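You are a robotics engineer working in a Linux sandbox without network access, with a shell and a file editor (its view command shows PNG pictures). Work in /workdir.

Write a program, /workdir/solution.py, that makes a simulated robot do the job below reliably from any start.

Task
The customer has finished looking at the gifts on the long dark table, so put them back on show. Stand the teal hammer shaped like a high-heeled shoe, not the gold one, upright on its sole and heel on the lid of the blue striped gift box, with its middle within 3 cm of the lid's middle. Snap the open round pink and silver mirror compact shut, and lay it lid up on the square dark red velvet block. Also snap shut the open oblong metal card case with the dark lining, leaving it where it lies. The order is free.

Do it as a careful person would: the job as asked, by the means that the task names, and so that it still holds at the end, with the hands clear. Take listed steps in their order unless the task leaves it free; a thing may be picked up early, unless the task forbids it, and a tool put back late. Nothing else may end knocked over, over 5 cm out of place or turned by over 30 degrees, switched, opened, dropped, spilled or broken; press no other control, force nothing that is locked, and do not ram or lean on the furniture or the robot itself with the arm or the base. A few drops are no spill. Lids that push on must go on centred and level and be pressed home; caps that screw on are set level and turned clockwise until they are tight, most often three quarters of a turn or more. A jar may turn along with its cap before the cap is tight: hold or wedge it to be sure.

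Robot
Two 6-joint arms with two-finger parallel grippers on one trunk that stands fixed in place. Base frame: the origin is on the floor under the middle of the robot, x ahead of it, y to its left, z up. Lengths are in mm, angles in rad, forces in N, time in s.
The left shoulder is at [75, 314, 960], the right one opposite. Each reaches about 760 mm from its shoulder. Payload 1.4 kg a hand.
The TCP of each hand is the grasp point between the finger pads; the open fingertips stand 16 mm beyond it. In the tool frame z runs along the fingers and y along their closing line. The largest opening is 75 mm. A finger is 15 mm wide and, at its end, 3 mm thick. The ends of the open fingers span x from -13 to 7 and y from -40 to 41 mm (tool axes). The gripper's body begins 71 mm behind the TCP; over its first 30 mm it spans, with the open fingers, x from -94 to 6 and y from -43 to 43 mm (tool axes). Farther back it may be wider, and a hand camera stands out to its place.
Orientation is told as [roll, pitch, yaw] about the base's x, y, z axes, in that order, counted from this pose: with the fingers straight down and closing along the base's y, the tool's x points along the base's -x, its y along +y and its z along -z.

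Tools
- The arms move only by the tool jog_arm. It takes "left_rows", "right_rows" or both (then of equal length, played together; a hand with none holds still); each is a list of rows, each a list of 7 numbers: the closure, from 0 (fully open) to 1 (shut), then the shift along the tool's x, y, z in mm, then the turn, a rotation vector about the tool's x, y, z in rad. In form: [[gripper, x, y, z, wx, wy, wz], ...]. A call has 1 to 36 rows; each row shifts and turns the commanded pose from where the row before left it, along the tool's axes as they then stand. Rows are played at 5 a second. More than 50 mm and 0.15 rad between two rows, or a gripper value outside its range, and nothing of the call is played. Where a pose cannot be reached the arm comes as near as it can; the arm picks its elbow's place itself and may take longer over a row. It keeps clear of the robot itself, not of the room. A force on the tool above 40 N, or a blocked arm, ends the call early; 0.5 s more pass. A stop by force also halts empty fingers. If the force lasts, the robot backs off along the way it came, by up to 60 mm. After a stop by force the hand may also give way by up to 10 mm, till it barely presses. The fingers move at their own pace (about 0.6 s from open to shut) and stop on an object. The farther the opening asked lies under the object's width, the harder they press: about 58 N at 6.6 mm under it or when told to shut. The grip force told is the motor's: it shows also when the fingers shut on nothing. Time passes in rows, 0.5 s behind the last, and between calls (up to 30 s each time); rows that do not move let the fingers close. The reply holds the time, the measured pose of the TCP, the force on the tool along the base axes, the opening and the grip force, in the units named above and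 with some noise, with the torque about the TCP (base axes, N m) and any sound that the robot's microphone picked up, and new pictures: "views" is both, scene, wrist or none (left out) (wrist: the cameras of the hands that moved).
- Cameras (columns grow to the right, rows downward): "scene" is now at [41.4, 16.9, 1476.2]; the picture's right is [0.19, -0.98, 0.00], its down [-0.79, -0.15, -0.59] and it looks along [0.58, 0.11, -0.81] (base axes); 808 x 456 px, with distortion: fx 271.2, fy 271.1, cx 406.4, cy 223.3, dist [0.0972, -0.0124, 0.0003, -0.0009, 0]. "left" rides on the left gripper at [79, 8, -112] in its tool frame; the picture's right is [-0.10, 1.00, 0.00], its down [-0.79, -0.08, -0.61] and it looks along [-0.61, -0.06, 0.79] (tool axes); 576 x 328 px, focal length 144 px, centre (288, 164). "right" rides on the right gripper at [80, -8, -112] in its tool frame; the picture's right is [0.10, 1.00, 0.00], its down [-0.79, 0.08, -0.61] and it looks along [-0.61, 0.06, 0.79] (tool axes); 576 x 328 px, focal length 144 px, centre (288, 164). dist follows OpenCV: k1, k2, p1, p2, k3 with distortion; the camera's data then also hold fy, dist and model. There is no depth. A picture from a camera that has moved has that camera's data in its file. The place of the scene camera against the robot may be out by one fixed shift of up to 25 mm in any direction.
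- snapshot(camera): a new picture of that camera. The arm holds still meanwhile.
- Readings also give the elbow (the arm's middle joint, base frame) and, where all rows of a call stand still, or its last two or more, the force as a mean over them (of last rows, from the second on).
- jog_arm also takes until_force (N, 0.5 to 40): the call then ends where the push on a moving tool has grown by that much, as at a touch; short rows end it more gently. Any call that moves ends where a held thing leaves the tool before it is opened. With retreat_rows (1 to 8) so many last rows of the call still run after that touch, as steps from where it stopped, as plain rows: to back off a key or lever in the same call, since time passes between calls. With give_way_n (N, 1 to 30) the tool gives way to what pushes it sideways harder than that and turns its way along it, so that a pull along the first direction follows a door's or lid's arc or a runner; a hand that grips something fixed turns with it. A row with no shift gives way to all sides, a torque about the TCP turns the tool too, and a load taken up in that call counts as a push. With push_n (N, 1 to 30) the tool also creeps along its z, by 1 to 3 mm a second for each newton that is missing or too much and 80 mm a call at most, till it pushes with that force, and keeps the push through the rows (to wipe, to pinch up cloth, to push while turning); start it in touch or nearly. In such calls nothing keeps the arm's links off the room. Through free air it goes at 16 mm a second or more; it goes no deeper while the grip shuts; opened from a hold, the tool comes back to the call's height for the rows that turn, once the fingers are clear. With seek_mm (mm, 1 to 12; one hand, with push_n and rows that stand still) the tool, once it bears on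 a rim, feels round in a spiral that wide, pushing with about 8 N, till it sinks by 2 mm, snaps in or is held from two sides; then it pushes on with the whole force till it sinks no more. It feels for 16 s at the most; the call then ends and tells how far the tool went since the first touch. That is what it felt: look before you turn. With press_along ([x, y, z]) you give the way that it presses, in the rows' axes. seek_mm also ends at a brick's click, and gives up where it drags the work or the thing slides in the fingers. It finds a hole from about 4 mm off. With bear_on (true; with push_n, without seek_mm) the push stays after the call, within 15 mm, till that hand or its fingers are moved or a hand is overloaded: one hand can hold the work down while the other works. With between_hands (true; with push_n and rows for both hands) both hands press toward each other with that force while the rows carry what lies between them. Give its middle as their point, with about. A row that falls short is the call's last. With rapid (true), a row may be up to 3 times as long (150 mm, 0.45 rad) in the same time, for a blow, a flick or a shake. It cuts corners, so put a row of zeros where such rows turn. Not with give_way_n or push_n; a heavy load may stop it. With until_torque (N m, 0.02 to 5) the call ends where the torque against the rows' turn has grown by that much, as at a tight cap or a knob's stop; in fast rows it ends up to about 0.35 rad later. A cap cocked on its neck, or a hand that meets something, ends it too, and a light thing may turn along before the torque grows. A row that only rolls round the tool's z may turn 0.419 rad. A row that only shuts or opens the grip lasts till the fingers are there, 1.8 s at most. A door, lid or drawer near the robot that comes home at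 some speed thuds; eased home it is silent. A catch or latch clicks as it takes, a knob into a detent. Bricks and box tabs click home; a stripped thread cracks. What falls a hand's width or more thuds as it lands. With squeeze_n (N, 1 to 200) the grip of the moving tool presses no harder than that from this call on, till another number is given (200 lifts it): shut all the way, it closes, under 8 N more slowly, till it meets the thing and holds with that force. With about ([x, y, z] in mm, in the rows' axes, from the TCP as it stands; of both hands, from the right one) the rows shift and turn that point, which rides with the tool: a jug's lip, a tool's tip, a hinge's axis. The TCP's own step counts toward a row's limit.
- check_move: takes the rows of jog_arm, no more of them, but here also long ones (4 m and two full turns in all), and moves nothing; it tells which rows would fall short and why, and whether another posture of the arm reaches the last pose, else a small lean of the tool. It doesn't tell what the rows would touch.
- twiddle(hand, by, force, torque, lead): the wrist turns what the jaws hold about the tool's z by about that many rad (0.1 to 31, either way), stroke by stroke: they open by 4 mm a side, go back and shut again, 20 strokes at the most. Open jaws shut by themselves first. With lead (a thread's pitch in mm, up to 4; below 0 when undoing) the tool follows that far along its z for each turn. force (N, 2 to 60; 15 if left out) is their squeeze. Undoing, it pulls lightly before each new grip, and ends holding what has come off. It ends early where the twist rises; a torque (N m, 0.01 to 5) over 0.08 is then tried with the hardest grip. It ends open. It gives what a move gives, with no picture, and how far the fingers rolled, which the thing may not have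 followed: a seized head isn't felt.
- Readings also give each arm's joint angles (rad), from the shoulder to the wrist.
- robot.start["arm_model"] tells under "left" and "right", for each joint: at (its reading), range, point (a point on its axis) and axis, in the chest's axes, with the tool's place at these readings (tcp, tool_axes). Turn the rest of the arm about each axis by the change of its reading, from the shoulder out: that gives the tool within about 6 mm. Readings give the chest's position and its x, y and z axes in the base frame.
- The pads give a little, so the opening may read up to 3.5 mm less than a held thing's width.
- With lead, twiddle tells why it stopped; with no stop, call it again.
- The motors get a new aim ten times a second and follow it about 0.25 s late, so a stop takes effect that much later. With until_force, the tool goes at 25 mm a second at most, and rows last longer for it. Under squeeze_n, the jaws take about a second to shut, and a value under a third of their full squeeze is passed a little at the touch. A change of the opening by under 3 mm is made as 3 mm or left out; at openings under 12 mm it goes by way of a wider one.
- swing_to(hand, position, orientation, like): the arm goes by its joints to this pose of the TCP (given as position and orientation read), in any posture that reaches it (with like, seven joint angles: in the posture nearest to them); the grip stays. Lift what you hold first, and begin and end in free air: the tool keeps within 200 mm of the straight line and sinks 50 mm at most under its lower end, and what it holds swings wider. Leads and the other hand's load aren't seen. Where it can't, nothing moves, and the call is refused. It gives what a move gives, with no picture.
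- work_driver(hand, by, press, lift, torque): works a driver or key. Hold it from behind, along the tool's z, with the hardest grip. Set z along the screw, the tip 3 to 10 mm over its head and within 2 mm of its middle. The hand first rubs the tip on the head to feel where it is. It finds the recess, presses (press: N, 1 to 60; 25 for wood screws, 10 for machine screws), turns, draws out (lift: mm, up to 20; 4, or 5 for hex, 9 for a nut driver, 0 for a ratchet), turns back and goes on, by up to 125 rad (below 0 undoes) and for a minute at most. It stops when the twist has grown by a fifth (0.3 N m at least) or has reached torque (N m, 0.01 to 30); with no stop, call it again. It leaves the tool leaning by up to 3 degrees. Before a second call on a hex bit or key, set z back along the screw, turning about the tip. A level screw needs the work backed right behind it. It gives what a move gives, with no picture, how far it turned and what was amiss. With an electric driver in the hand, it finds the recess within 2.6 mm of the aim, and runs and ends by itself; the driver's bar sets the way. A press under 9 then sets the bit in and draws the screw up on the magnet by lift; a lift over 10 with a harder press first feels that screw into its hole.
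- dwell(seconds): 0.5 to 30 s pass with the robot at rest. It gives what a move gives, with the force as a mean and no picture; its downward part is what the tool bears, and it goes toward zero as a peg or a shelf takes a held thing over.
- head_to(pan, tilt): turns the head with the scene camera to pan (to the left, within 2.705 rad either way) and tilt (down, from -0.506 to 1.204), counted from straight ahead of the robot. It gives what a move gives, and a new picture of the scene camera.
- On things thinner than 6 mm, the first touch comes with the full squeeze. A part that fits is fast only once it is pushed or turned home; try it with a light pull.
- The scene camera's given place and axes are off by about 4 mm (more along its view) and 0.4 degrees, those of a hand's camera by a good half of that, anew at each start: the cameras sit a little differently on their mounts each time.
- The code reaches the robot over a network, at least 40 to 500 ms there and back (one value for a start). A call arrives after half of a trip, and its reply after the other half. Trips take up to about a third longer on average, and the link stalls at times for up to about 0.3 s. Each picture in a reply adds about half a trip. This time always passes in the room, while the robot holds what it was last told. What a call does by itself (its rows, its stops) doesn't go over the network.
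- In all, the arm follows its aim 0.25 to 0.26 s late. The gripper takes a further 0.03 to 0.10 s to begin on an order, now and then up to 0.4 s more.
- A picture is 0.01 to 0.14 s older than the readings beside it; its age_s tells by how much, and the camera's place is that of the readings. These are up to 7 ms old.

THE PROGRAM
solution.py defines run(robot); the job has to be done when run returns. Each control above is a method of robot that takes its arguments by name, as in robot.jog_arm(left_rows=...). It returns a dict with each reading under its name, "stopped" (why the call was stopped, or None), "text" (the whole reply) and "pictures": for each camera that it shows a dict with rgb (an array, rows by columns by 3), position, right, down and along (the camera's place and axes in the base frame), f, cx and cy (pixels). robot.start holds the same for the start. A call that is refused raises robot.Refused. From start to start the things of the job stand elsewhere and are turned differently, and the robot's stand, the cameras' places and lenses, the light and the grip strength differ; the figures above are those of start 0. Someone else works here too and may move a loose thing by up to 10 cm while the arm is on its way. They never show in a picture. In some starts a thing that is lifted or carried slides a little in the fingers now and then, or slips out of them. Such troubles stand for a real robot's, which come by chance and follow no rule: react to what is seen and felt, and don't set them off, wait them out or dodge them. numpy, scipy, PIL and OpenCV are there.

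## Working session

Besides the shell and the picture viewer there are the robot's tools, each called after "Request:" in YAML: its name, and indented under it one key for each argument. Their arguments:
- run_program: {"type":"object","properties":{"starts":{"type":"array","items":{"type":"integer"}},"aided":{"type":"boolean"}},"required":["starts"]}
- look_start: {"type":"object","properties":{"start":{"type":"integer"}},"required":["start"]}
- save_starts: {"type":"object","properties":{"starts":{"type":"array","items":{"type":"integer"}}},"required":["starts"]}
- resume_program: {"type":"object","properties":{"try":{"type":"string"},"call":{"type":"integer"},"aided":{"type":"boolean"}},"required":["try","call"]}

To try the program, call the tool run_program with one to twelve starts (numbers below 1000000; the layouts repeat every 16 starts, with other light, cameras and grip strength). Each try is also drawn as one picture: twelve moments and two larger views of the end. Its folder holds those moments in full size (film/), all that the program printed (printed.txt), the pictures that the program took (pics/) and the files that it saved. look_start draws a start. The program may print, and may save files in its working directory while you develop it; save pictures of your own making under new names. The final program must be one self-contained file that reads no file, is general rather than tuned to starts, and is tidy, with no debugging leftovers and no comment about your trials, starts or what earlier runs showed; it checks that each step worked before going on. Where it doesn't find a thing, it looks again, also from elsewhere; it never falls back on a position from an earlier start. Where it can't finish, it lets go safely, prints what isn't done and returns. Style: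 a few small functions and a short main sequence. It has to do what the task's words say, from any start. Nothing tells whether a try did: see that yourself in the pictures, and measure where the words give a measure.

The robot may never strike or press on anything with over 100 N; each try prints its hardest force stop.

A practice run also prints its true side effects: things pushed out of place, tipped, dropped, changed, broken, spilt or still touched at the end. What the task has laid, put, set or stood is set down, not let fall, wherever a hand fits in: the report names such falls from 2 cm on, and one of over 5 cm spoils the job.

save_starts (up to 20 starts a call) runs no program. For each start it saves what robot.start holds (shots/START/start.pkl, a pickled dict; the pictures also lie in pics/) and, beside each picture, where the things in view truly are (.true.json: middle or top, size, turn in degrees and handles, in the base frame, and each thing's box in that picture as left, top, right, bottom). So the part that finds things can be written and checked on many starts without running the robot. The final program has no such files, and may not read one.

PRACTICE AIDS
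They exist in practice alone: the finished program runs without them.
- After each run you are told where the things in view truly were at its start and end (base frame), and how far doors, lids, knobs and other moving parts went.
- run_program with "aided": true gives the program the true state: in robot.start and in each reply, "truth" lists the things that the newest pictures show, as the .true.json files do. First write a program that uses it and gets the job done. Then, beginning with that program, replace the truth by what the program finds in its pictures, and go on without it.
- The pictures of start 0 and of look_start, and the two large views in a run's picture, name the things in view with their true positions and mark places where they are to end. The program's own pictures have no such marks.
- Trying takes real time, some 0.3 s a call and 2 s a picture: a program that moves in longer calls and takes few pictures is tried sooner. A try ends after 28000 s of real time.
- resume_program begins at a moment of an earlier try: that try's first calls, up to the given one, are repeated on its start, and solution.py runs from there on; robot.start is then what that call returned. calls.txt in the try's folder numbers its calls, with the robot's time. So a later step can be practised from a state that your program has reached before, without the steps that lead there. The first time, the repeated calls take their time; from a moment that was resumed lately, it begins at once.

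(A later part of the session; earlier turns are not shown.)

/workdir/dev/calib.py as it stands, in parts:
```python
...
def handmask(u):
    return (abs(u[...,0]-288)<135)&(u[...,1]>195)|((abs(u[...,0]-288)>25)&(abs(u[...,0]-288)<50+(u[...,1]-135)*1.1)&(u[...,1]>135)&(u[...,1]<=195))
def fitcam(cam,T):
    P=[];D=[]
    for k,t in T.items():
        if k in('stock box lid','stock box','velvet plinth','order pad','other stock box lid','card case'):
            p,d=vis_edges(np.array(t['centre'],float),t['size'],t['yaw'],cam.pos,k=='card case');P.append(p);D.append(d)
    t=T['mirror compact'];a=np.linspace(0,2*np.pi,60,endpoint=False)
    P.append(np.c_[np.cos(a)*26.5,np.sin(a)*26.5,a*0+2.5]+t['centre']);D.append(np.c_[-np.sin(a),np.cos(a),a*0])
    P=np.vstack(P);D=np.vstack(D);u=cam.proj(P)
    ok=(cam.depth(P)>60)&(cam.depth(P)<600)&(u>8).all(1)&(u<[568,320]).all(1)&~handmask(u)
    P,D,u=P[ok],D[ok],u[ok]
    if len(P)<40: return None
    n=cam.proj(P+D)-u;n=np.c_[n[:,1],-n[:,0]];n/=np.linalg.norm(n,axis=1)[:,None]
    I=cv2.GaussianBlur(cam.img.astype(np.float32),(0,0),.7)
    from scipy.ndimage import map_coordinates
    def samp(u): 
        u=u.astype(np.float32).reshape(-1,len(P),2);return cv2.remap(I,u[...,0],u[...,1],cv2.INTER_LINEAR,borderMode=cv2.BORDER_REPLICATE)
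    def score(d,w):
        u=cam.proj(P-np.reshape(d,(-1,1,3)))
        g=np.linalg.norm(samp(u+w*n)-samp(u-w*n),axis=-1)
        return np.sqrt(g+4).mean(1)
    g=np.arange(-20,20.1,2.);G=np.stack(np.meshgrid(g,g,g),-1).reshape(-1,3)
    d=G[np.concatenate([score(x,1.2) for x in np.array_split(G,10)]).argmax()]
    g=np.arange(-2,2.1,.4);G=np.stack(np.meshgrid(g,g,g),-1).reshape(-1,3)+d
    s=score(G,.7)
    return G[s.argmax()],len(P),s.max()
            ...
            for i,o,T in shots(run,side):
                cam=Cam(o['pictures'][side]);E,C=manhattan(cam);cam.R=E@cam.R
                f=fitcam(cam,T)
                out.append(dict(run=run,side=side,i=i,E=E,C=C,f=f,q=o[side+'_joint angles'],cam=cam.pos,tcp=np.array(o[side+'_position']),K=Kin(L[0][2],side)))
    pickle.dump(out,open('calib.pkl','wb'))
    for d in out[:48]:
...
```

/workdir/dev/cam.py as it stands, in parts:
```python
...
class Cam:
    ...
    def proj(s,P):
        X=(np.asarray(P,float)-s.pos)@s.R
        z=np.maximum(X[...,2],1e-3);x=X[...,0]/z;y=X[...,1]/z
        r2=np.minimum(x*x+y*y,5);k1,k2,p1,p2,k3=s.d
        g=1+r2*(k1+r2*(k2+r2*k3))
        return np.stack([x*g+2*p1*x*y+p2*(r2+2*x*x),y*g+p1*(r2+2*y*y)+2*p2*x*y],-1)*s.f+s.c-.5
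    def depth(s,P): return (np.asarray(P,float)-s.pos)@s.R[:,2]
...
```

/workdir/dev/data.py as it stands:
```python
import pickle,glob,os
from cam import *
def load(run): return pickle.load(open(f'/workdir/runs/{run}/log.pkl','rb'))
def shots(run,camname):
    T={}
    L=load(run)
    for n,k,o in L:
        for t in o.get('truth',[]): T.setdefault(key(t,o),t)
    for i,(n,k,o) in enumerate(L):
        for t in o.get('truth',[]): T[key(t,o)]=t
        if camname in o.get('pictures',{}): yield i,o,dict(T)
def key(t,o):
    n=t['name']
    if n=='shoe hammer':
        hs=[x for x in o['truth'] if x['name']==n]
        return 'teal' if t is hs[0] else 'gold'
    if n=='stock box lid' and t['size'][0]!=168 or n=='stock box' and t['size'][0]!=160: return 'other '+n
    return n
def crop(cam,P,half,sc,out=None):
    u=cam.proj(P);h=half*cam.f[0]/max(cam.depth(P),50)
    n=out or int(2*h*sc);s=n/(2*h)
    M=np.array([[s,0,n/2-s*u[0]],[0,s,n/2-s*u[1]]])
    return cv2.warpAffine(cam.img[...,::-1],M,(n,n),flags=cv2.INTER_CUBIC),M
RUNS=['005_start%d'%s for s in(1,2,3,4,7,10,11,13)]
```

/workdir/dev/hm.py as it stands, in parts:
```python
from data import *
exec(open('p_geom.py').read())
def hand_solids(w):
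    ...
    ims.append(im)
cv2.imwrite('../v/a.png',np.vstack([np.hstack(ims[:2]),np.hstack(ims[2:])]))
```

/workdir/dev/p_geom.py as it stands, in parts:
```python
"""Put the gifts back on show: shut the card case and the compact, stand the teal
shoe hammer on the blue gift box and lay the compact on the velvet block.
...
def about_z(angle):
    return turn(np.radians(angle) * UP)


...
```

View /workdir/v/a.png

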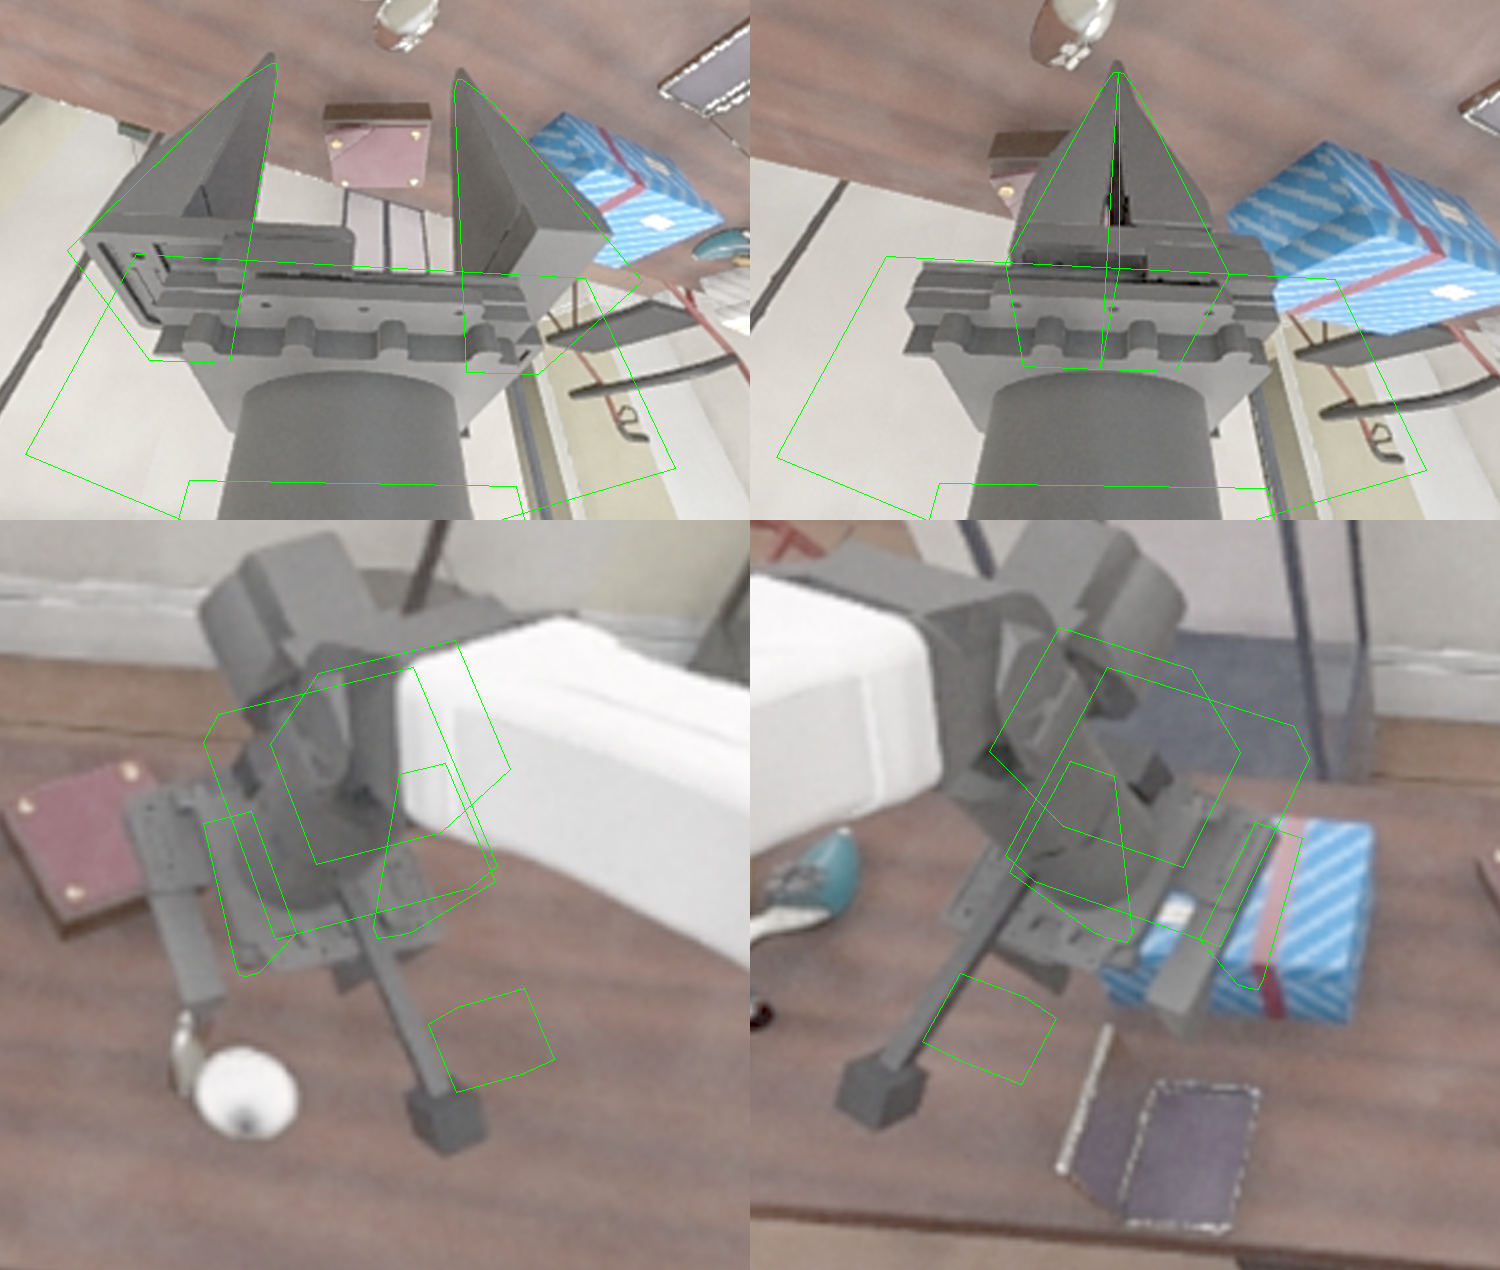

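```bash
cd /workdir/dev && cat > colstat.py <<'E'
from data import *
from calib import handmask
exec(open('p_geom.py').read())
D=pickle.load(open('calib.pkl','rb'))
import collections
S=collections.defaultdict(list)
rng=np.random.default_rng(0)
for run in RUNS:
  for side in('left','right'):
    for i,o,T in shots(run,side):
        d=[d for d in D if (d['run'],d['side'],d['i'])==(run,side,i)][0]
        if not d['f'] or d['f'][1]<200: continue
        cam=Cam(o['pictures'][side]);cam.R=d['E']@cam.R;cam.pos=cam.pos+d['f'][0]
        L=np.log(cv2.GaussianBlur(cam.img.astype(np.float32),(0,0),.7)+8)
        def samp(P):
            u=cam.proj(P);ok=(cam.depth(P)>40)&(u>2).all(1)&(u<[573,325]).all(1)&~handmask(u)
            u=u[ok].round().astype(int);return L[u[:,1],u[:,0]]
        def box(t,lo,hi,n=60,yaw=None): return rng.uniform(lo,hi,(n,3))@about_z(t['yaw'] if yaw is None else yaw).T+[*t['centre'][:2],760]
        hs=sorted([T[k] for k in('teal','gold') if k in T],key=lambda t:t['centre'][1])
        bl=T['stock box lid'];pl=T['velvet plinth'];cs=T['card case'];cp=T['mirror compact']
        for t,items in[(hs[0],{'tealtoe':([55,-8,18],[70,8,20]),'tealheel':([-70,-3,30],[-66,3,42]),'insole':([-40,-6,60],[-38,6,61]),'heelbase':([-72,-4,3],[-66,4,7])}),(hs[-1],{'gold':([55,-8,18],[70,8,20])} if len(hs)>1 else {}),(bl,{'blue':([-70,-50,73],[70,50,73]),'blueside':([-70,-50,10],[70,50,10])}),(pl,{'velvet':([-30,-30,30],[30,30,30])}),(cs,{'lining':([-15,-30,3],[25,30,3])}),(cp,{'mirror':([-15,-15,6],[15,15,6])})]:
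            c=np.array(t['centre'],float)
            if np.linalg.norm(c-cam.pos)>330: continue
            ring=box(t,[-150,-150,0],[150,150,0],600);ring=ring[(ring[:,0]>bl['centre'][0]-200)]
            r=samp(ring)
            if len(r)<80: continue
            ref=np.median(r[(r[:,0]-r[:,1])>.05],0)
            f=lambda v:np.c_[(v-ref).mean(1),(v-ref)[:,0]-(v-ref)[:,1],(v-ref)[:,2]-(v-ref)[:,1]]
            if t is cp: S['table'].append(f(r));S['ref'].append(np.array([[np.exp(ref.mean()),ref[0]-ref[1],ref[2]-ref[1]]]))
            for k,(lo,hi) in items.items():
                v=samp(box(t,lo,hi))
                if len(v): S[k].append(f(v))
for k,v in S.items():
    v=np.vstack(v);print(k.ljust(9),len(v),*[n+' '+str(np.percentile(v[:,j],[3,15,50,85,97]).round(2).tolist()) for j,n in enumerate('Lab')])
im=np.full((800,1500,3),255,np.uint8)
cols=dict(table=(40,70,140),tealtoe=(128,128,0),tealheel=(90,90,0),insole=(180,180,180),heelbase=(0,0,0),gold=(0,200,255),blue=(255,100,0),blueside=(160,0,0),velvet=(140,0,200),lining=(255,0,160),mirror=(0,200,0))
for k,c in cols.items():
    v=np.vstack(S[k]);v=v[rng.permutation(len(v))[:1200]]
    for l,a,b in v:
        cv2.circle(im,(int(550+a*300),int(400-b*450)),1,c,-1);cv2.circle(im,(int(1300+a*300),int(450-l*250)),1,c,-1)
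for a in np.arange(-1.6,.61,.2):
    for x0 in(550,1300): cv2.putText(im,'%.1f'%a,(int(x0+a*300)-12,795),0,.4,(0,0,0))
for b in np.arange(-.8,.81,.2): cv2.putText(im,'%.1f'%b,(2,int(400-b*450)),0,.4,(0,0,0))
for l in np.arange(-1.2,1.61,.2): cv2.putText(im,'%.1f'%l,(770,int(450-l*250)),0,.4,(0,0,0))
cv2.imwrite('../v/a.png',im)
E
python3 colstat.py
```

```text
tealtoe   1688 L [-0.03, 0.13, 0.23, 0.34, 0.42] a [-0.82, -0.77, -0.67, -0.37, -0.04] b [-0.07, 0.11, 0.18, 0.2, 0.21]
tealheel  1264 L [-1.07, -0.55, -0.06, 1.12, 1.19] a [-1.05, -0.82, -0.3, -0.23, -0.21] b [0.01, 0.03, 0.08, 0.2, 0.22]
insole    1380 L [0.2, 1.03, 1.07, 1.12, 1.16] a [-0.24, -0.23, -0.22, -0.19, -0.03] b [-0.05, 0.01, 0.02, 0.03, 0.04]
heelbase  1179 L [-1.72, -0.54, 0.02, 0.35, 0.97] a [-0.61, -0.39, -0.24, -0.08, 0.07] b [-0.1, 0.01, 0.06, 0.13, 0.19]
gold      478 L [0.24, 0.41, 0.51, 0.62, 0.68] a [-0.05, -0.04, -0.02, -0.0, 0.02] b [-0.74, -0.63, -0.51, -0.41, -0.33]
blue      1900 L [0.29, 0.47, 0.69, 0.89, 1.06] a [-1.01, -0.91, -0.66, -0.28, 0.33] b [0.09, 0.23, 0.35, 0.46, 0.49]
blueside  2280 L [-0.4, -0.1, 0.37, 0.75, 1.0] a [-1.17, -0.99, -0.74, -0.35, 0.4] b [0.04, 0.25, 0.4, 0.49, 0.55]
lining    2294 L [-0.15, -0.08, 0.02, 0.18, 0.57] a [-0.24, -0.15, -0.12, -0.09, -0.07] b [-0.01, 0.14, 0.2, 0.23, 0.26]
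velvet    1668 L [0.0, 0.07, 0.15, 0.34, 0.53] a [-0.06, 0.03, 0.11, 0.19, 0.24] b [0.1, 0.12, 0.14, 0.16, 0.18]
table     15852 L [-0.59, -0.18, 0.01, 0.17, 0.65] a [-0.72, -0.18, -0.01, 0.05, 0.13] b [-0.09, -0.04, -0.0, 0.06, 0.41]
ref       50 L [64.73, 67.88, 73.6, 80.2, 83.83] a [0.19, 0.21, 0.23, 0.25, 0.27] b [-0.1, -0.09, -0.06, -0.04, -0.02]
mirror    2616 L [-1.17, -0.92, 0.44, 0.68, 1.17] a [-0.26, -0.24, -0.21, -0.19, -0.16] b [-0.1, -0.03, 0.0, 0.04, 0.08]
```

View /workdir/v/a.png

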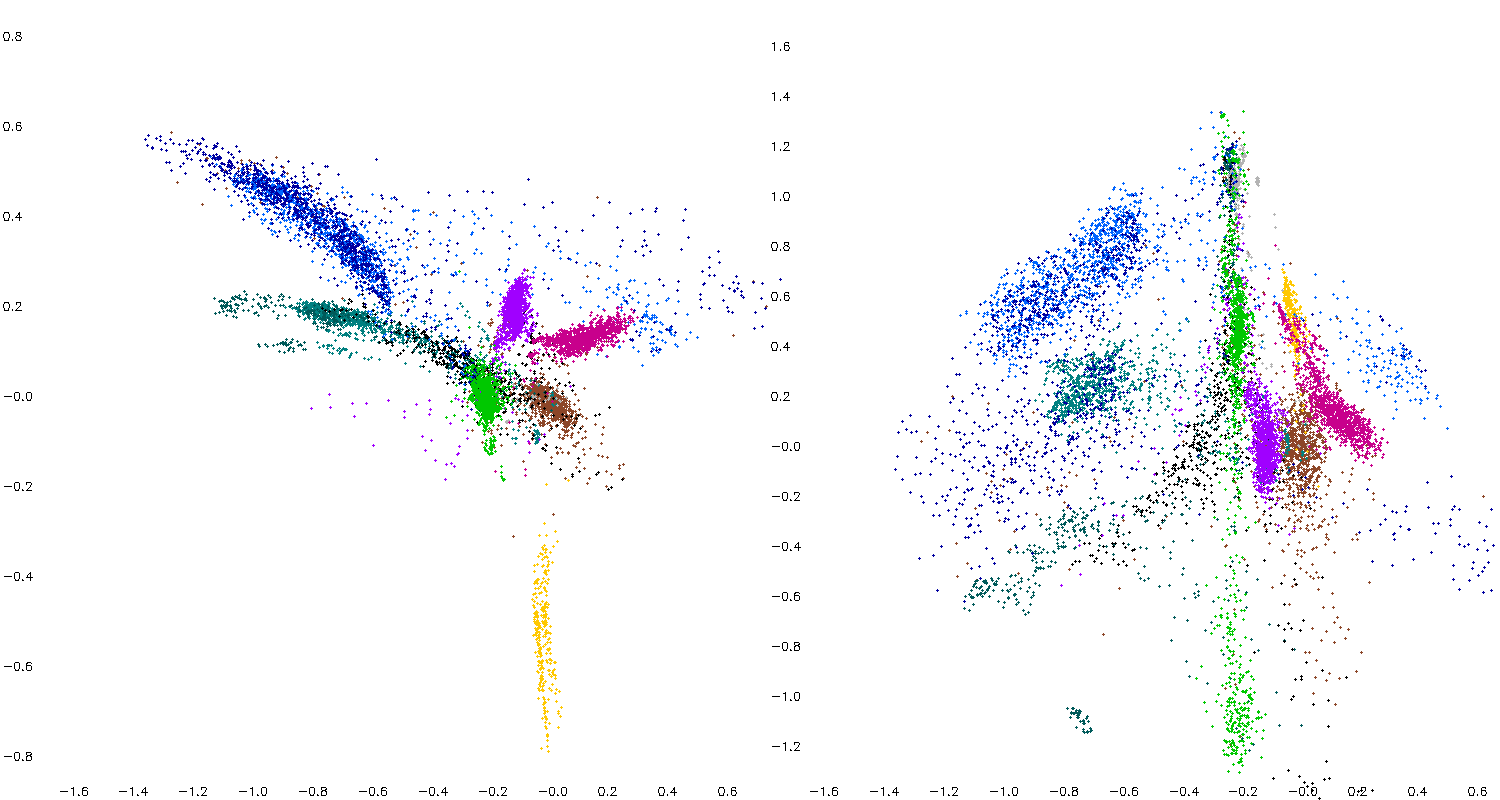

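```bash
cd /workdir; ls -la . dev runs; cat dev/p_geom.py; cat dev/mk.sh
```

```text
.:
total 48
drwxr-xr-x  9 agent agent 4096 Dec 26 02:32 .
drwxr-xr-x 22 root  root  4096 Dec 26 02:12 ..
drwxr-xr-x  2 agent agent 4096 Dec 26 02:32 __pycache__
drwxr-xr-x  2 agent agent 4096 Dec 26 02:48 dev
drwxr-xr-x  2 agent agent 4096 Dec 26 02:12 pics
drwxr-xr-x 13 agent agent 4096 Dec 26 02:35 runs
drwxr-xr-x 18 agent agent 4096 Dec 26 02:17 shots
-rw-r--r--  1 agent agent 6819 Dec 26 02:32 solution.py
drwxr-xr-x  3 agent agent 4096 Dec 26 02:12 start0
-rw-r--r--  1 agent agent  711 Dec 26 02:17 truth.py
drwxr-xr-x  2 agent agent 4096 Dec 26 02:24 v

dev:
total 5256
drwxr-xr-x 2 agent agent    4096 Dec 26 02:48 .
drwxr-xr-x 9 agent agent    4096 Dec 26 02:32 ..
-rw-r--r-- 1 agent agent     458 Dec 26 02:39 c1.py
-rw-r--r-- 1 agent agent     856 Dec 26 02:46 c2.py
-rw-r--r-- 1 agent agent  175590 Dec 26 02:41 calib.pkl
-rw-r--r-- 1 agent agent    3005 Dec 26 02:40 calib.py
-rw-r--r-- 1 agent agent    1060 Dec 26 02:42 calib2.py
-rw-r--r-- 1 agent agent    3160 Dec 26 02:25 cam.py
-rw-r--r-- 1 agent agent 5104770 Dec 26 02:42 cams003.pkl
-rw-r--r-- 1 agent agent    3109 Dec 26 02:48 colstat.py
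-rw-r--r-- 1 agent agent     973 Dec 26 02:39 data.py
-rw-r--r-- 1 agent agent    1221 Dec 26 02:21 e1.py
-rw-r--r-- 1 agent agent     661 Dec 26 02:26 e2.py
-rw-r--r-- 1 agent agent    1732 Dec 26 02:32 e3.py
-rw-r--r-- 1 agent agent    3368 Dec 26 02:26 exp_base.py
-rw-r--r-- 1 agent agent    1480 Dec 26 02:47 hm.py
-rw-r--r-- 1 agent agent    1713 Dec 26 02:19 kin.py
-rwxr-xr-x 1 agent agent     117 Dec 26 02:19 mk.sh
-rw-r--r-- 1 agent agent     782 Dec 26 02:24 mont.py
-rw-r--r-- 1 agent agent    1496 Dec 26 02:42 ortho.py
-rw-r--r-- 1 agent agent     718 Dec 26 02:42 ortho2.py
-rw-r--r-- 1 agent agent     413 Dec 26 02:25 ov.py
-rw-r--r-- 1 agent agent    1663 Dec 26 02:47 p_geom.py
-rw-r--r-- 1 agent agent    1279 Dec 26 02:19 reach.py
-rw-r--r-- 1 agent agent     911 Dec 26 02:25 vp.py

runs:
total 52
drwxr-xr-x 13 agent agent 4096 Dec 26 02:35 .
drwxr-xr-x  9 agent agent 4096 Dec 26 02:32 ..
drwxr-xr-x  4 agent agent 4096 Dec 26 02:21 002_start0
drwxr-xr-x  4 agent agent 4096 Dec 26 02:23 003_start0
drwxr-xr-x  4 agent agent 4096 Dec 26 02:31 004_start0
drwxr-xr-x  4 agent agent 4096 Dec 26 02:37 005_start1
drwxr-xr-x  4 agent agent 4096 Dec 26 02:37 005_start10
drwxr-xr-x  4 agent agent 4096 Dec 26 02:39 005_start11
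drwxr-xr-x  4 agent agent 4096 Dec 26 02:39 005_start13
drwxr-xr-x  4 agent agent 4096 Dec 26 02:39 005_start2
drwxr-xr-x  4 agent agent 4096 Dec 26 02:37 005_start3
drwxr-xr-x  4 agent agent 4096 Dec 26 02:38 005_start4
drwxr-xr-x  4 agent agent 4096 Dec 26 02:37 005_start7
"""Put the gifts back on show: shut the card case and the compact, stand the teal
shoe hammer on the blue gift box and lay the compact on the velvet block.

Things are found by matching small solid models against colour maps, first in the head
camera and then from close by in a hand camera.  Lengths are in mm, angles in degrees
unless they are called rad.
"""
from dataclasses import dataclass, replace
from itertools import product

import cv2
import numpy as np
from scipy.spatial.transform import Rotation

UP = np.array([0.0, 0.0, 1.0])
FINGERS_DOWN = np.diag([-1.0, 1.0, -1.0])
TABLE_GUESS = 760.0     # usual table height; sight and touch refine it
FINGERTIP = 16.0        # how far the fingertips stand beyond the TCP
FULL_OPENING = 75.0


# ---------------------------------------------------------------- geometry

def turn(rotvec):
    return Rotation.from_rotvec(rotvec).as_matrix()


def rotvec_of(matrix):
    return Rotation.from_matrix(matrix).as_rotvec()


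def about_z(angle):
    return turn(np.radians(angle) * UP)


def unit(v):
    return v / np.linalg.norm(v, axis=-1, keepdims=True)


def tool_axes(heading, tilt):
    """Fingers leaning by tilt from straight down toward heading, and closing level."""
    return about_z(heading) @ turn([0, -np.radians(tilt), 0]) @ FINGERS_DOWN


def block(xs, ys, zs):
    return np.array(list(product(xs, ys, zs)), float)


def disc(x, radius, *heights):
    a = np.linspace(0, 2 * np.pi, 24, endpoint=False)
    return np.vstack([np.c_[x + radius * np.cos(a), radius * np.sin(a), np.full(24, z)] for z in heights])


def ramp(value, zero, one):
    return np.clip((value - zero) / (one - zero), 0, 1)
#!/bin/bash
cd /workdir/dev; cat "$@" > ../solution.py; python3 -m py_compile ../solution.py && wc -l ../solution.py
```

```bash
cd /workdir; cat dev/kin.py dev/exp_base.py dev/cam.py dev/data.py dev/calib.py dev/mont.py; cat truth.py
```

```text
import numpy as np
from scipy.spatial.transform import Rotation as Rot
from scipy.optimize import least_squares
DOWN=np.diag([-1.,1.,-1.])
def rv(v): return Rot.from_rotvec(v).as_matrix()
def rpy2R(o): return Rot.from_euler('xyz',o).as_matrix()@DOWN
def R2rpy(R): return Rot.from_matrix(R@DOWN).as_euler('xyz')
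class Kin:
    def __init__(s,start,side):
        m=start['arm_model'][side]
        s.idx=[0,1,3,4,5,6]
        s.at=np.array(m['at'])[s.idx]; s.rng=np.array(m['range'])[s.idx]
        c=np.array(start['chest position'])
        s.pt=np.array(m['point'])[s.idx]+c; s.ax=np.array(m['axis'])[s.idx]
        s.ax/=np.linalg.norm(s.ax,axis=1)[:,None]
        s.tcp=np.array(m['tcp'])+c; s.R=Rot.from_matrix(np.array(m['tool_axes']).T).as_matrix()
    def fk(s,q,jac=False):
        R=np.eye(3);t=np.zeros(3);A=[];P=[]
        for a,p,d in zip(s.ax,s.pt,np.asarray(q)-s.at):
            A.append(R@a);P.append(R@p+t)
            Ri=rv(a*d); t=t+R@(p-Ri@p); R=R@Ri
        p=R@s.tcp+t
        if jac:
            A=np.array(A);P=np.array(P)
            return p,R@s.R,np.vstack([np.cross(A,p-P).T,A.T]),P
        return p,R@s.R
    def ik(s,p,R,q0=None,n=60):
        q=np.array(s.at if q0 is None else q0,float)
        W=np.array([1,1,1,200,200,200.])
        for i in range(n):
            pp,RR,J,_=s.fk(q,True)
            e=np.r_[p-pp,Rot.from_matrix(R@RR.T).as_rotvec()]*W
            if np.linalg.norm(e)<.1: break
            J=J*W[:,None]
            dq=np.linalg.solve(J.T@J+100*np.eye(6),J.T@e)
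            q=np.clip(q+dq*min(1,.4/abs(dq).max()),s.rng[:,0],s.rng[:,1])
        return q,np.linalg.norm(e)
def tool(head,tilt,roll=0):
    return rv([0,0,head])@rv([0,-tilt,0])@DOWN@rv([0,0,roll])
import pickle
LOG=[]
class Rec:
    def __init__(s,robot): s.r=robot; s.start=robot.start; s.Refused=robot.Refused; s.last=robot.start; LOG.append(('start',{},robot.start))
    def __getattr__(s,n):
        f=getattr(s.r,n)
        def g(**k):
            o=f(**k); LOG.append((n,k,o))
            if 'left_position' in o: s.last=o
            return o
        return g
def dump():
    pickle.dump(LOG,open('log.pkl','wb'))
class Arm:
    def __init__(s,robot,side):
        s.r=robot;s.side=side;s.k=Kin(robot.start,side);s.grip=0.
        s.p,s.R=s.pose()
    def pose(s):
        o=s.r.last
        return np.array(o[s.side+'_position']),rpy2R(o[s.side+'_orientation'])
    def rows(s,p,R,step=40,astep=.13,n=None):
        p=np.array(p,float)
        w=Rot.from_matrix(s.R.T@R).as_rotvec(); d=p-s.p
        if n is None: n=int(max(1,np.ceil(max(np.linalg.norm(d)/step,np.linalg.norm(w)/astep))))
        out=[]
        for i in range(n):
            out.append([s.grip,*(s.R.T@d/n),*(w/n)]); s.R=s.R@rv(w/n)
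        s.p=p
        return [[float(x) for x in r] for r in out]
    def go(s,p,R=None,step=40,hold=0,**k):
        rows=s.rows(p,s.R if R is None else R,step)+[[s.grip,0,0,0,0,0,0]]*hold
        o=s.r.jog_arm(**{s.side+'_rows':rows},**k)
        pp,RR=s.pose()
        print(s.side,'t',o['time'],'cmd',np.round(s.p,1),'err',np.round(pp-s.p,1),np.round(np.degrees(Rot.from_matrix(RR@s.R.T).as_rotvec()),1),'F',o[s.side+'_force'],'w',o[s.side+'_width'],o['stopped'])
        return o
def find(o,name):
    return [t for t in o['truth'] if t['name']==name]
def jgo(s,p,R,**k):
    q0,_=s.k.ik(s.p,s.R,np.array(s.r.last[s.side+'_joint angles'])[s.k.idx])
    q1,e=s.k.ik(np.array(p,float),R,q0)
    if e>1: print('UNREACHABLE',p,e); return
    n=int(max(1,np.ceil(abs(q1-q0).max()/.08)))
    rows=[]
    for i in range(1,n): rows+=s.rows(*s.k.fk(q0+(q1-q0)*i/n))
    rows+=s.rows(p,R)
    while len(rows)>36: s.r.jog_arm(**{s.side+'_rows':rows[:30]}); rows=rows[30:]
    o=s.r.jog_arm(**{s.side+'_rows':rows},**k)
    pp,RR=s.pose()
    print(s.side,'t',o['time'],'cmd',np.round(s.p,1),'err',np.round(pp-s.p,1),np.round(np.degrees(Rot.from_matrix(RR@s.R.T).as_rotvec()),1),'F',o[s.side+'_force'],o['stopped'],[v for k,v in o.items() if 'reach' in k])
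    return o
Arm.jgo=jgo
def tr(o):
    s=''
    for t in o.get('truth',[]):
        if t['name'] in ('mirror compact','card case'): s+=f" {t['name'][:4]} {t['centre']} {t['yaw']} {t['tilt']}"
        if 'lid' in t['name'] and 'now' in t: s+=f" {t['name'][:4]}lid {t['now']}"
    return s+' '+str([v for k,v in o.items() if 'sound' in k or 'hear' in k or 'micro' in k])
def shut_lid(A,name,base,R,r,steps):
    o=A.r.snapshot(camera=A.side)
    lid=find(o,name)[0];b=find(o,base)[0]
    pv=np.array(lid['pivot']);f=np.array(b['centre'])-pv;f[2]=0;f/=np.linalg.norm(f);up=np.array([0,0,1.])
    def tcp(a,d=8):
        a=np.radians(a);return pv+r*(f*np.cos(a)+up*np.sin(a))+d*(-f*np.sin(a)+up*np.cos(a))-16*R[:,2]
    A.grip=1
    A.go(tcp(100,30)+[0,0,50],R,views='wrist');o=A.go(tcp(100,30),views='wrist');print(tr(o))
    for a in steps:
        o=A.go(tcp(a),step=6,views='wrist');print(a,tr(o))
    for d in (0,-6,-12,-18):
        o=A.go(tcp(0,d),step=6,views='wrist');print(d,tr(o))
        if 'click' in o['text']: print(o['text']);break
    o=A.go(tcp(0,70),views='wrist');print(tr(o))
    A.grip=0
import numpy as np,cv2
from kin import *
class Cam:
    def __init__(s,p):
        s.img=p['rgb'];s.pos=np.array(p['position'],float)
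        s.R=Rot.from_matrix(np.array([p['right'],p['down'],p['along']],float).T).as_matrix()
        s.f=np.array([p['f'],p.get('fy',p['f'])]);s.c=np.array([p['cx'],p['cy']]);s.d=np.array(p.get('dist',[0]*5),float)
    def proj(s,P):
        X=(np.asarray(P,float)-s.pos)@s.R
        z=np.maximum(X[...,2],1e-3);x=X[...,0]/z;y=X[...,1]/z
        r2=np.minimum(x*x+y*y,5);k1,k2,p1,p2,k3=s.d
        g=1+r2*(k1+r2*(k2+r2*k3))
        return np.stack([x*g+2*p1*x*y+p2*(r2+2*x*x),y*g+p1*(r2+2*y*y)+2*p2*x*y],-1)*s.f+s.c-.5
    def depth(s,P): return (np.asarray(P,float)-s.pos)@s.R[:,2]
def box_edges(c,size,yaw):
    S=np.array([[i,j,k] for i in(-1,1) for j in(-1,1) for k in(-1,1)])
    P=(S*np.array(size)/2)@rv([0,0,np.radians(yaw)]).T+c
    return [(P[i],P[j]) for i in range(8) for j in range(i) if abs(S[i]-S[j]).sum()==2]
def draw(im,cam,P,sc,col=(0,255,0)):
    P=np.asarray(P);ok=cam.depth(P)>20
    u=(cam.proj(P)+.5)*sc-.5
    for i in range(len(P)-1):
        if ok[i] and ok[i+1] and abs(u[i:i+2]).max()<1e4: cv2.line(im,tuple(np.int32(u[i]*8).tolist()),tuple(np.int32(u[i+1]*8).tolist()),col,1,cv2.LINE_AA,3)
def overlay(cam,truth,sc=1.5):
    im=cv2.resize(cam.img[...,::-1].copy(),None,fx=sc,fy=sc,interpolation=cv2.INTER_CUBIC)
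    for t in truth:
        if 'size' in t:
            for a,b in box_edges(t['centre'],t['size'],t['yaw']): draw(im,cam,np.linspace(a,b,6),sc)
    return im
def rays(s,uv):
    uv=np.asarray(uv,float).reshape(-1,1,2)+.5
    K=np.array([[s.f[0],0,s.c[0]],[0,s.f[1],s.c[1]],[0,0,1]])
    x=cv2.undistortPoints(uv,K,s.d).reshape(-1,2)
    d=np.c_[x,np.ones(len(x))]@s.R.T
    return d/np.linalg.norm(d,axis=1)[:,None]
Cam.rays=rays
def segs(cam,hand=True):
    g=cv2.cvtColor(cam.img,cv2.COLOR_RGB2GRAY)
    g=(255*(g/255.)**.6).astype(np.uint8)
    S=cv2.createLineSegmentDetector().detect(g)[0].reshape(-1,4)
    n=np.hypot(*(S[:,:2]-S[:,2:]).T)
    m=(S[:,:2]+S[:,2:])/2
    keep=n>14
    if hand:
        keep&=~((abs(m[:,0]-288)<125)&(m[:,1]>195)&(m[:,1]<280))&~((abs(m[:,0]-288)<65)&(m[:,1]>=280))&~((abs(m[:,0]-288)>25)&(abs(m[:,0]-288)<50+(m[:,1]-140)*1.1)&(m[:,1]>138)&(m[:,1]<=195))
    return S[keep],n[keep]
def manhattan(cam,yaw=0,hand=True,dbg=False):
    S,n=segs(cam,hand)
    a,b=cam.rays(S[:,:2]),cam.rays(S[:,2:])
    N=np.cross(a,b);l=np.linalg.norm(N,axis=1);N/=l[:,None]
    A=rv([0,0,yaw])
    sig=np.hypot(.002,.35/cam.f[0]/l*(14/n)**.5)
    g=np.radians(np.arange(-8,8.1,1.));G=np.stack(np.meshgrid(g,g,g),-1).reshape(-1,3)
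    Rs=Rot.from_rotvec(G).as_matrix()
    e=np.abs(np.einsum('gij,nj->gni',A.T@Rs,N)).min(2)
    sc=(np.exp(-.5*e**2/(sig**2+.01**2))*n).sum(1)
    E=Rs[sc.argmax()]
    for it,fl in enumerate([.01,.006,.003,0,0,0]):
        M=N@E.T;d=M@A;k=abs(d).argmin(1);r=d[np.arange(len(d)),k];s2=sig**2+fl**2
        w=1/s2/(1+r*r/s2/2)**2
        J=np.cross(M,A.T[k]);H=(J*w[:,None]).T@J+np.eye(3)/.1**2
        E=rv(-np.linalg.solve(H,(J*w[:,None]).T@r))@E
    if dbg: return E,np.linalg.inv(H),S,k,abs(r)<2.5*sig
    return E,np.linalg.inv(H)
import pickle,glob,os
from cam import *
def load(run): return pickle.load(open(f'/workdir/runs/{run}/log.pkl','rb'))
def shots(run,camname):
    T={}
    L=load(run)
    for n,k,o in L:
        for t in o.get('truth',[]): T.setdefault(key(t,o),t)
    for i,(n,k,o) in enumerate(L):
        for t in o.get('truth',[]): T[key(t,o)]=t
        if camname in o.get('pictures',{}): yield i,o,dict(T)
def key(t,o):
    n=t['name']
    if n=='shoe hammer':
        hs=[x for x in o['truth'] if x['name']==n]
        return 'teal' if t is hs[0] else 'gold'
    if n=='stock box lid' and t['size'][0]!=168 or n=='stock box' and t['size'][0]!=160: return 'other '+n
    return n
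def crop(cam,P,half,sc,out=None):
    u=cam.proj(P);h=half*cam.f[0]/max(cam.depth(P),50)
    n=out or int(2*h*sc);s=n/(2*h)
    M=np.array([[s,0,n/2-s*u[0]],[0,s,n/2-s*u[1]]])
    return cv2.warpAffine(cam.img[...,::-1],M,(n,n),flags=cv2.INTER_CUBIC),M
RUNS=['005_start%d'%s for s in(1,2,3,4,7,10,11,13)]
from data import *
from scipy.optimize import minimize
import sys
def vis_edges(c,size,yaw,eye,skipbottom=False):
    R=rv([0,0,np.radians(yaw)]);e=R.T@(eye-c);h=np.array(size)/2;P=[];Tn=[]
    for a in range(3):
        b,d=(a+1)%3,(a+2)%3
        for sb in(-1,1):
            for sd in(-1,1):
                if e[b]*sb>h[b] or e[d]*sd>h[d]:
                    n=max(2,int(size[a]/5));p=np.zeros((n,3));p[:,a]=np.linspace(-.85,.85,n)*h[a];p[:,b]=sb*h[b];p[:,d]=sd*h[d]
                    if skipbottom and p[:,2].max()<=-h[2]+1e-6: continue
                    P.append(p@R.T+c);Tn.append(np.tile(R[:,a],(n,1)))
    return np.vstack(P),np.vstack(Tn)
def handmask(u):
    return (abs(u[...,0]-288)<135)&(u[...,1]>195)|((abs(u[...,0]-288)>25)&(abs(u[...,0]-288)<50+(u[...,1]-135)*1.1)&(u[...,1]>135)&(u[...,1]<=195))
def fitcam(cam,T):
    P=[];D=[]
    for k,t in T.items():
        if k in('stock box lid','stock box','velvet plinth','order pad','other stock box lid','card case'):
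            p,d=vis_edges(np.array(t['centre'],float),t['size'],t['yaw'],cam.pos,k=='card case');P.append(p);D.append(d)
    t=T['mirror compact'];a=np.linspace(0,2*np.pi,60,endpoint=False)
    P.append(np.c_[np.cos(a)*26.5,np.sin(a)*26.5,a*0+2.5]+t['centre']);D.append(np.c_[-np.sin(a),np.cos(a),a*0])
    P=np.vstack(P);D=np.vstack(D);u=cam.proj(P)
    ok=(cam.depth(P)>60)&(cam.depth(P)<600)&(u>8).all(1)&(u<[568,320]).all(1)&~handmask(u)
    P,D,u=P[ok],D[ok],u[ok]
    if len(P)<40: return None
    n=cam.proj(P+D)-u;n=np.c_[n[:,1],-n[:,0]];n/=np.linalg.norm(n,axis=1)[:,None]
    I=cv2.GaussianBlur(cam.img.astype(np.float32),(0,0),.7)
    from scipy.ndimage import map_coordinates
    def samp(u): 
        u=u.astype(np.float32).reshape(-1,len(P),2);return cv2.remap(I,u[...,0],u[...,1],cv2.INTER_LINEAR,borderMode=cv2.BORDER_REPLICATE)
    def score(d,w):
        u=cam.proj(P-np.reshape(d,(-1,1,3)))
        g=np.linalg.norm(samp(u+w*n)-samp(u-w*n),axis=-1)
        return np.sqrt(g+4).mean(1)
    g=np.arange(-20,20.1,2.);G=np.stack(np.meshgrid(g,g,g),-1).reshape(-1,3)
    d=G[np.concatenate([score(x,1.2) for x in np.array_split(G,10)]).argmax()]
    g=np.arange(-2,2.1,.4);G=np.stack(np.meshgrid(g,g,g),-1).reshape(-1,3)+d
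    s=score(G,.7)
    return G[s.argmax()],len(P),s.max()
if __name__=='__main__':
    out=[]
    for run in RUNS:
        L=load(run)
        for side in('right','left'):
            for i,o,T in shots(run,side):
                cam=Cam(o['pictures'][side]);E,C=manhattan(cam);cam.R=E@cam.R
                f=fitcam(cam,T)
                out.append(dict(run=run,side=side,i=i,E=E,C=C,f=f,q=o[side+'_joint angles'],cam=cam.pos,tcp=np.array(o[side+'_position']),K=Kin(L[0][2],side)))
    pickle.dump(out,open('calib.pkl','wb'))
    for d in out[:48]:
        w=Rot.from_matrix(d['E']).as_rotvec()
        print(d['run'][4:],d['side'],d['i'],np.degrees(w).round(1),d['f'] and (d['f'][0].round(1).tolist(),d['f'][1],'tcp',(d['f'][0]+np.cross(w,d['tcp']-d['cam'])).round(1).tolist()))
import sys,cv2,numpy as np,glob,os
# mont.py out cols scale [x0,y0,x1,y1|-] files...
out,cols,sc,crop=sys.argv[1],int(sys.argv[2]),float(sys.argv[3]),sys.argv[4]
ims=[]
for f in sys.argv[5:]:
    im=cv2.imread(f)
    if crop!='-':
        x0,y0,x1,y1=map(int,crop.split(','));im=im[y0:y1,x0:x1]
    im=cv2.resize(im,None,fx=sc,fy=sc,interpolation=cv2.INTER_CUBIC if sc>1 else cv2.INTER_AREA)
    cv2.putText(im,f.split('/')[1][:14]+' '+os.path.basename(f)[:-4],(3,12),0,.4,(0,255,255),1)
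    ims.append(im)
H=max(i.shape[0] for i in ims);W=max(i.shape[1] for i in ims)
ims=[np.pad(i,((0,H-i.shape[0]),(0,W-i.shape[1]),(0,0))) for i in ims]
while len(ims)%cols: ims.append(np.zeros_like(ims[0]))
cv2.imwrite(out,np.vstack([np.hstack(ims[i:i+cols]) for i in range(0,len(ims),cols)]))
import json,pickle,sys
def truth(s):
    T={}
    for c in ('scene','left','right'):
        for t in json.load(open(f'shots/{s}/pics/000_{c}.true.json'))['things']:
            T[(t['name'],tuple(t['centre']))]=t
    return list(T.values())
if __name__=='__main__':
  for s in sys.argv[1:]:
    st=pickle.load(open(f'shots/{s}/start.pkl','rb'))
    print('==',s,st['left_position'],st['right_position'],st['head pan, tilt'],st['chest position'],st['pictures']['scene']['f'],st['pictures']['left']['f'])
    for t in sorted(truth(s),key=lambda t:t['name']):
        print('   ',t['name'],t['centre'],{k:v for k,v in t.items() if k not in('name','centre','box','moves','shut_open','tilt')}, t.get('tilt') or '')
```

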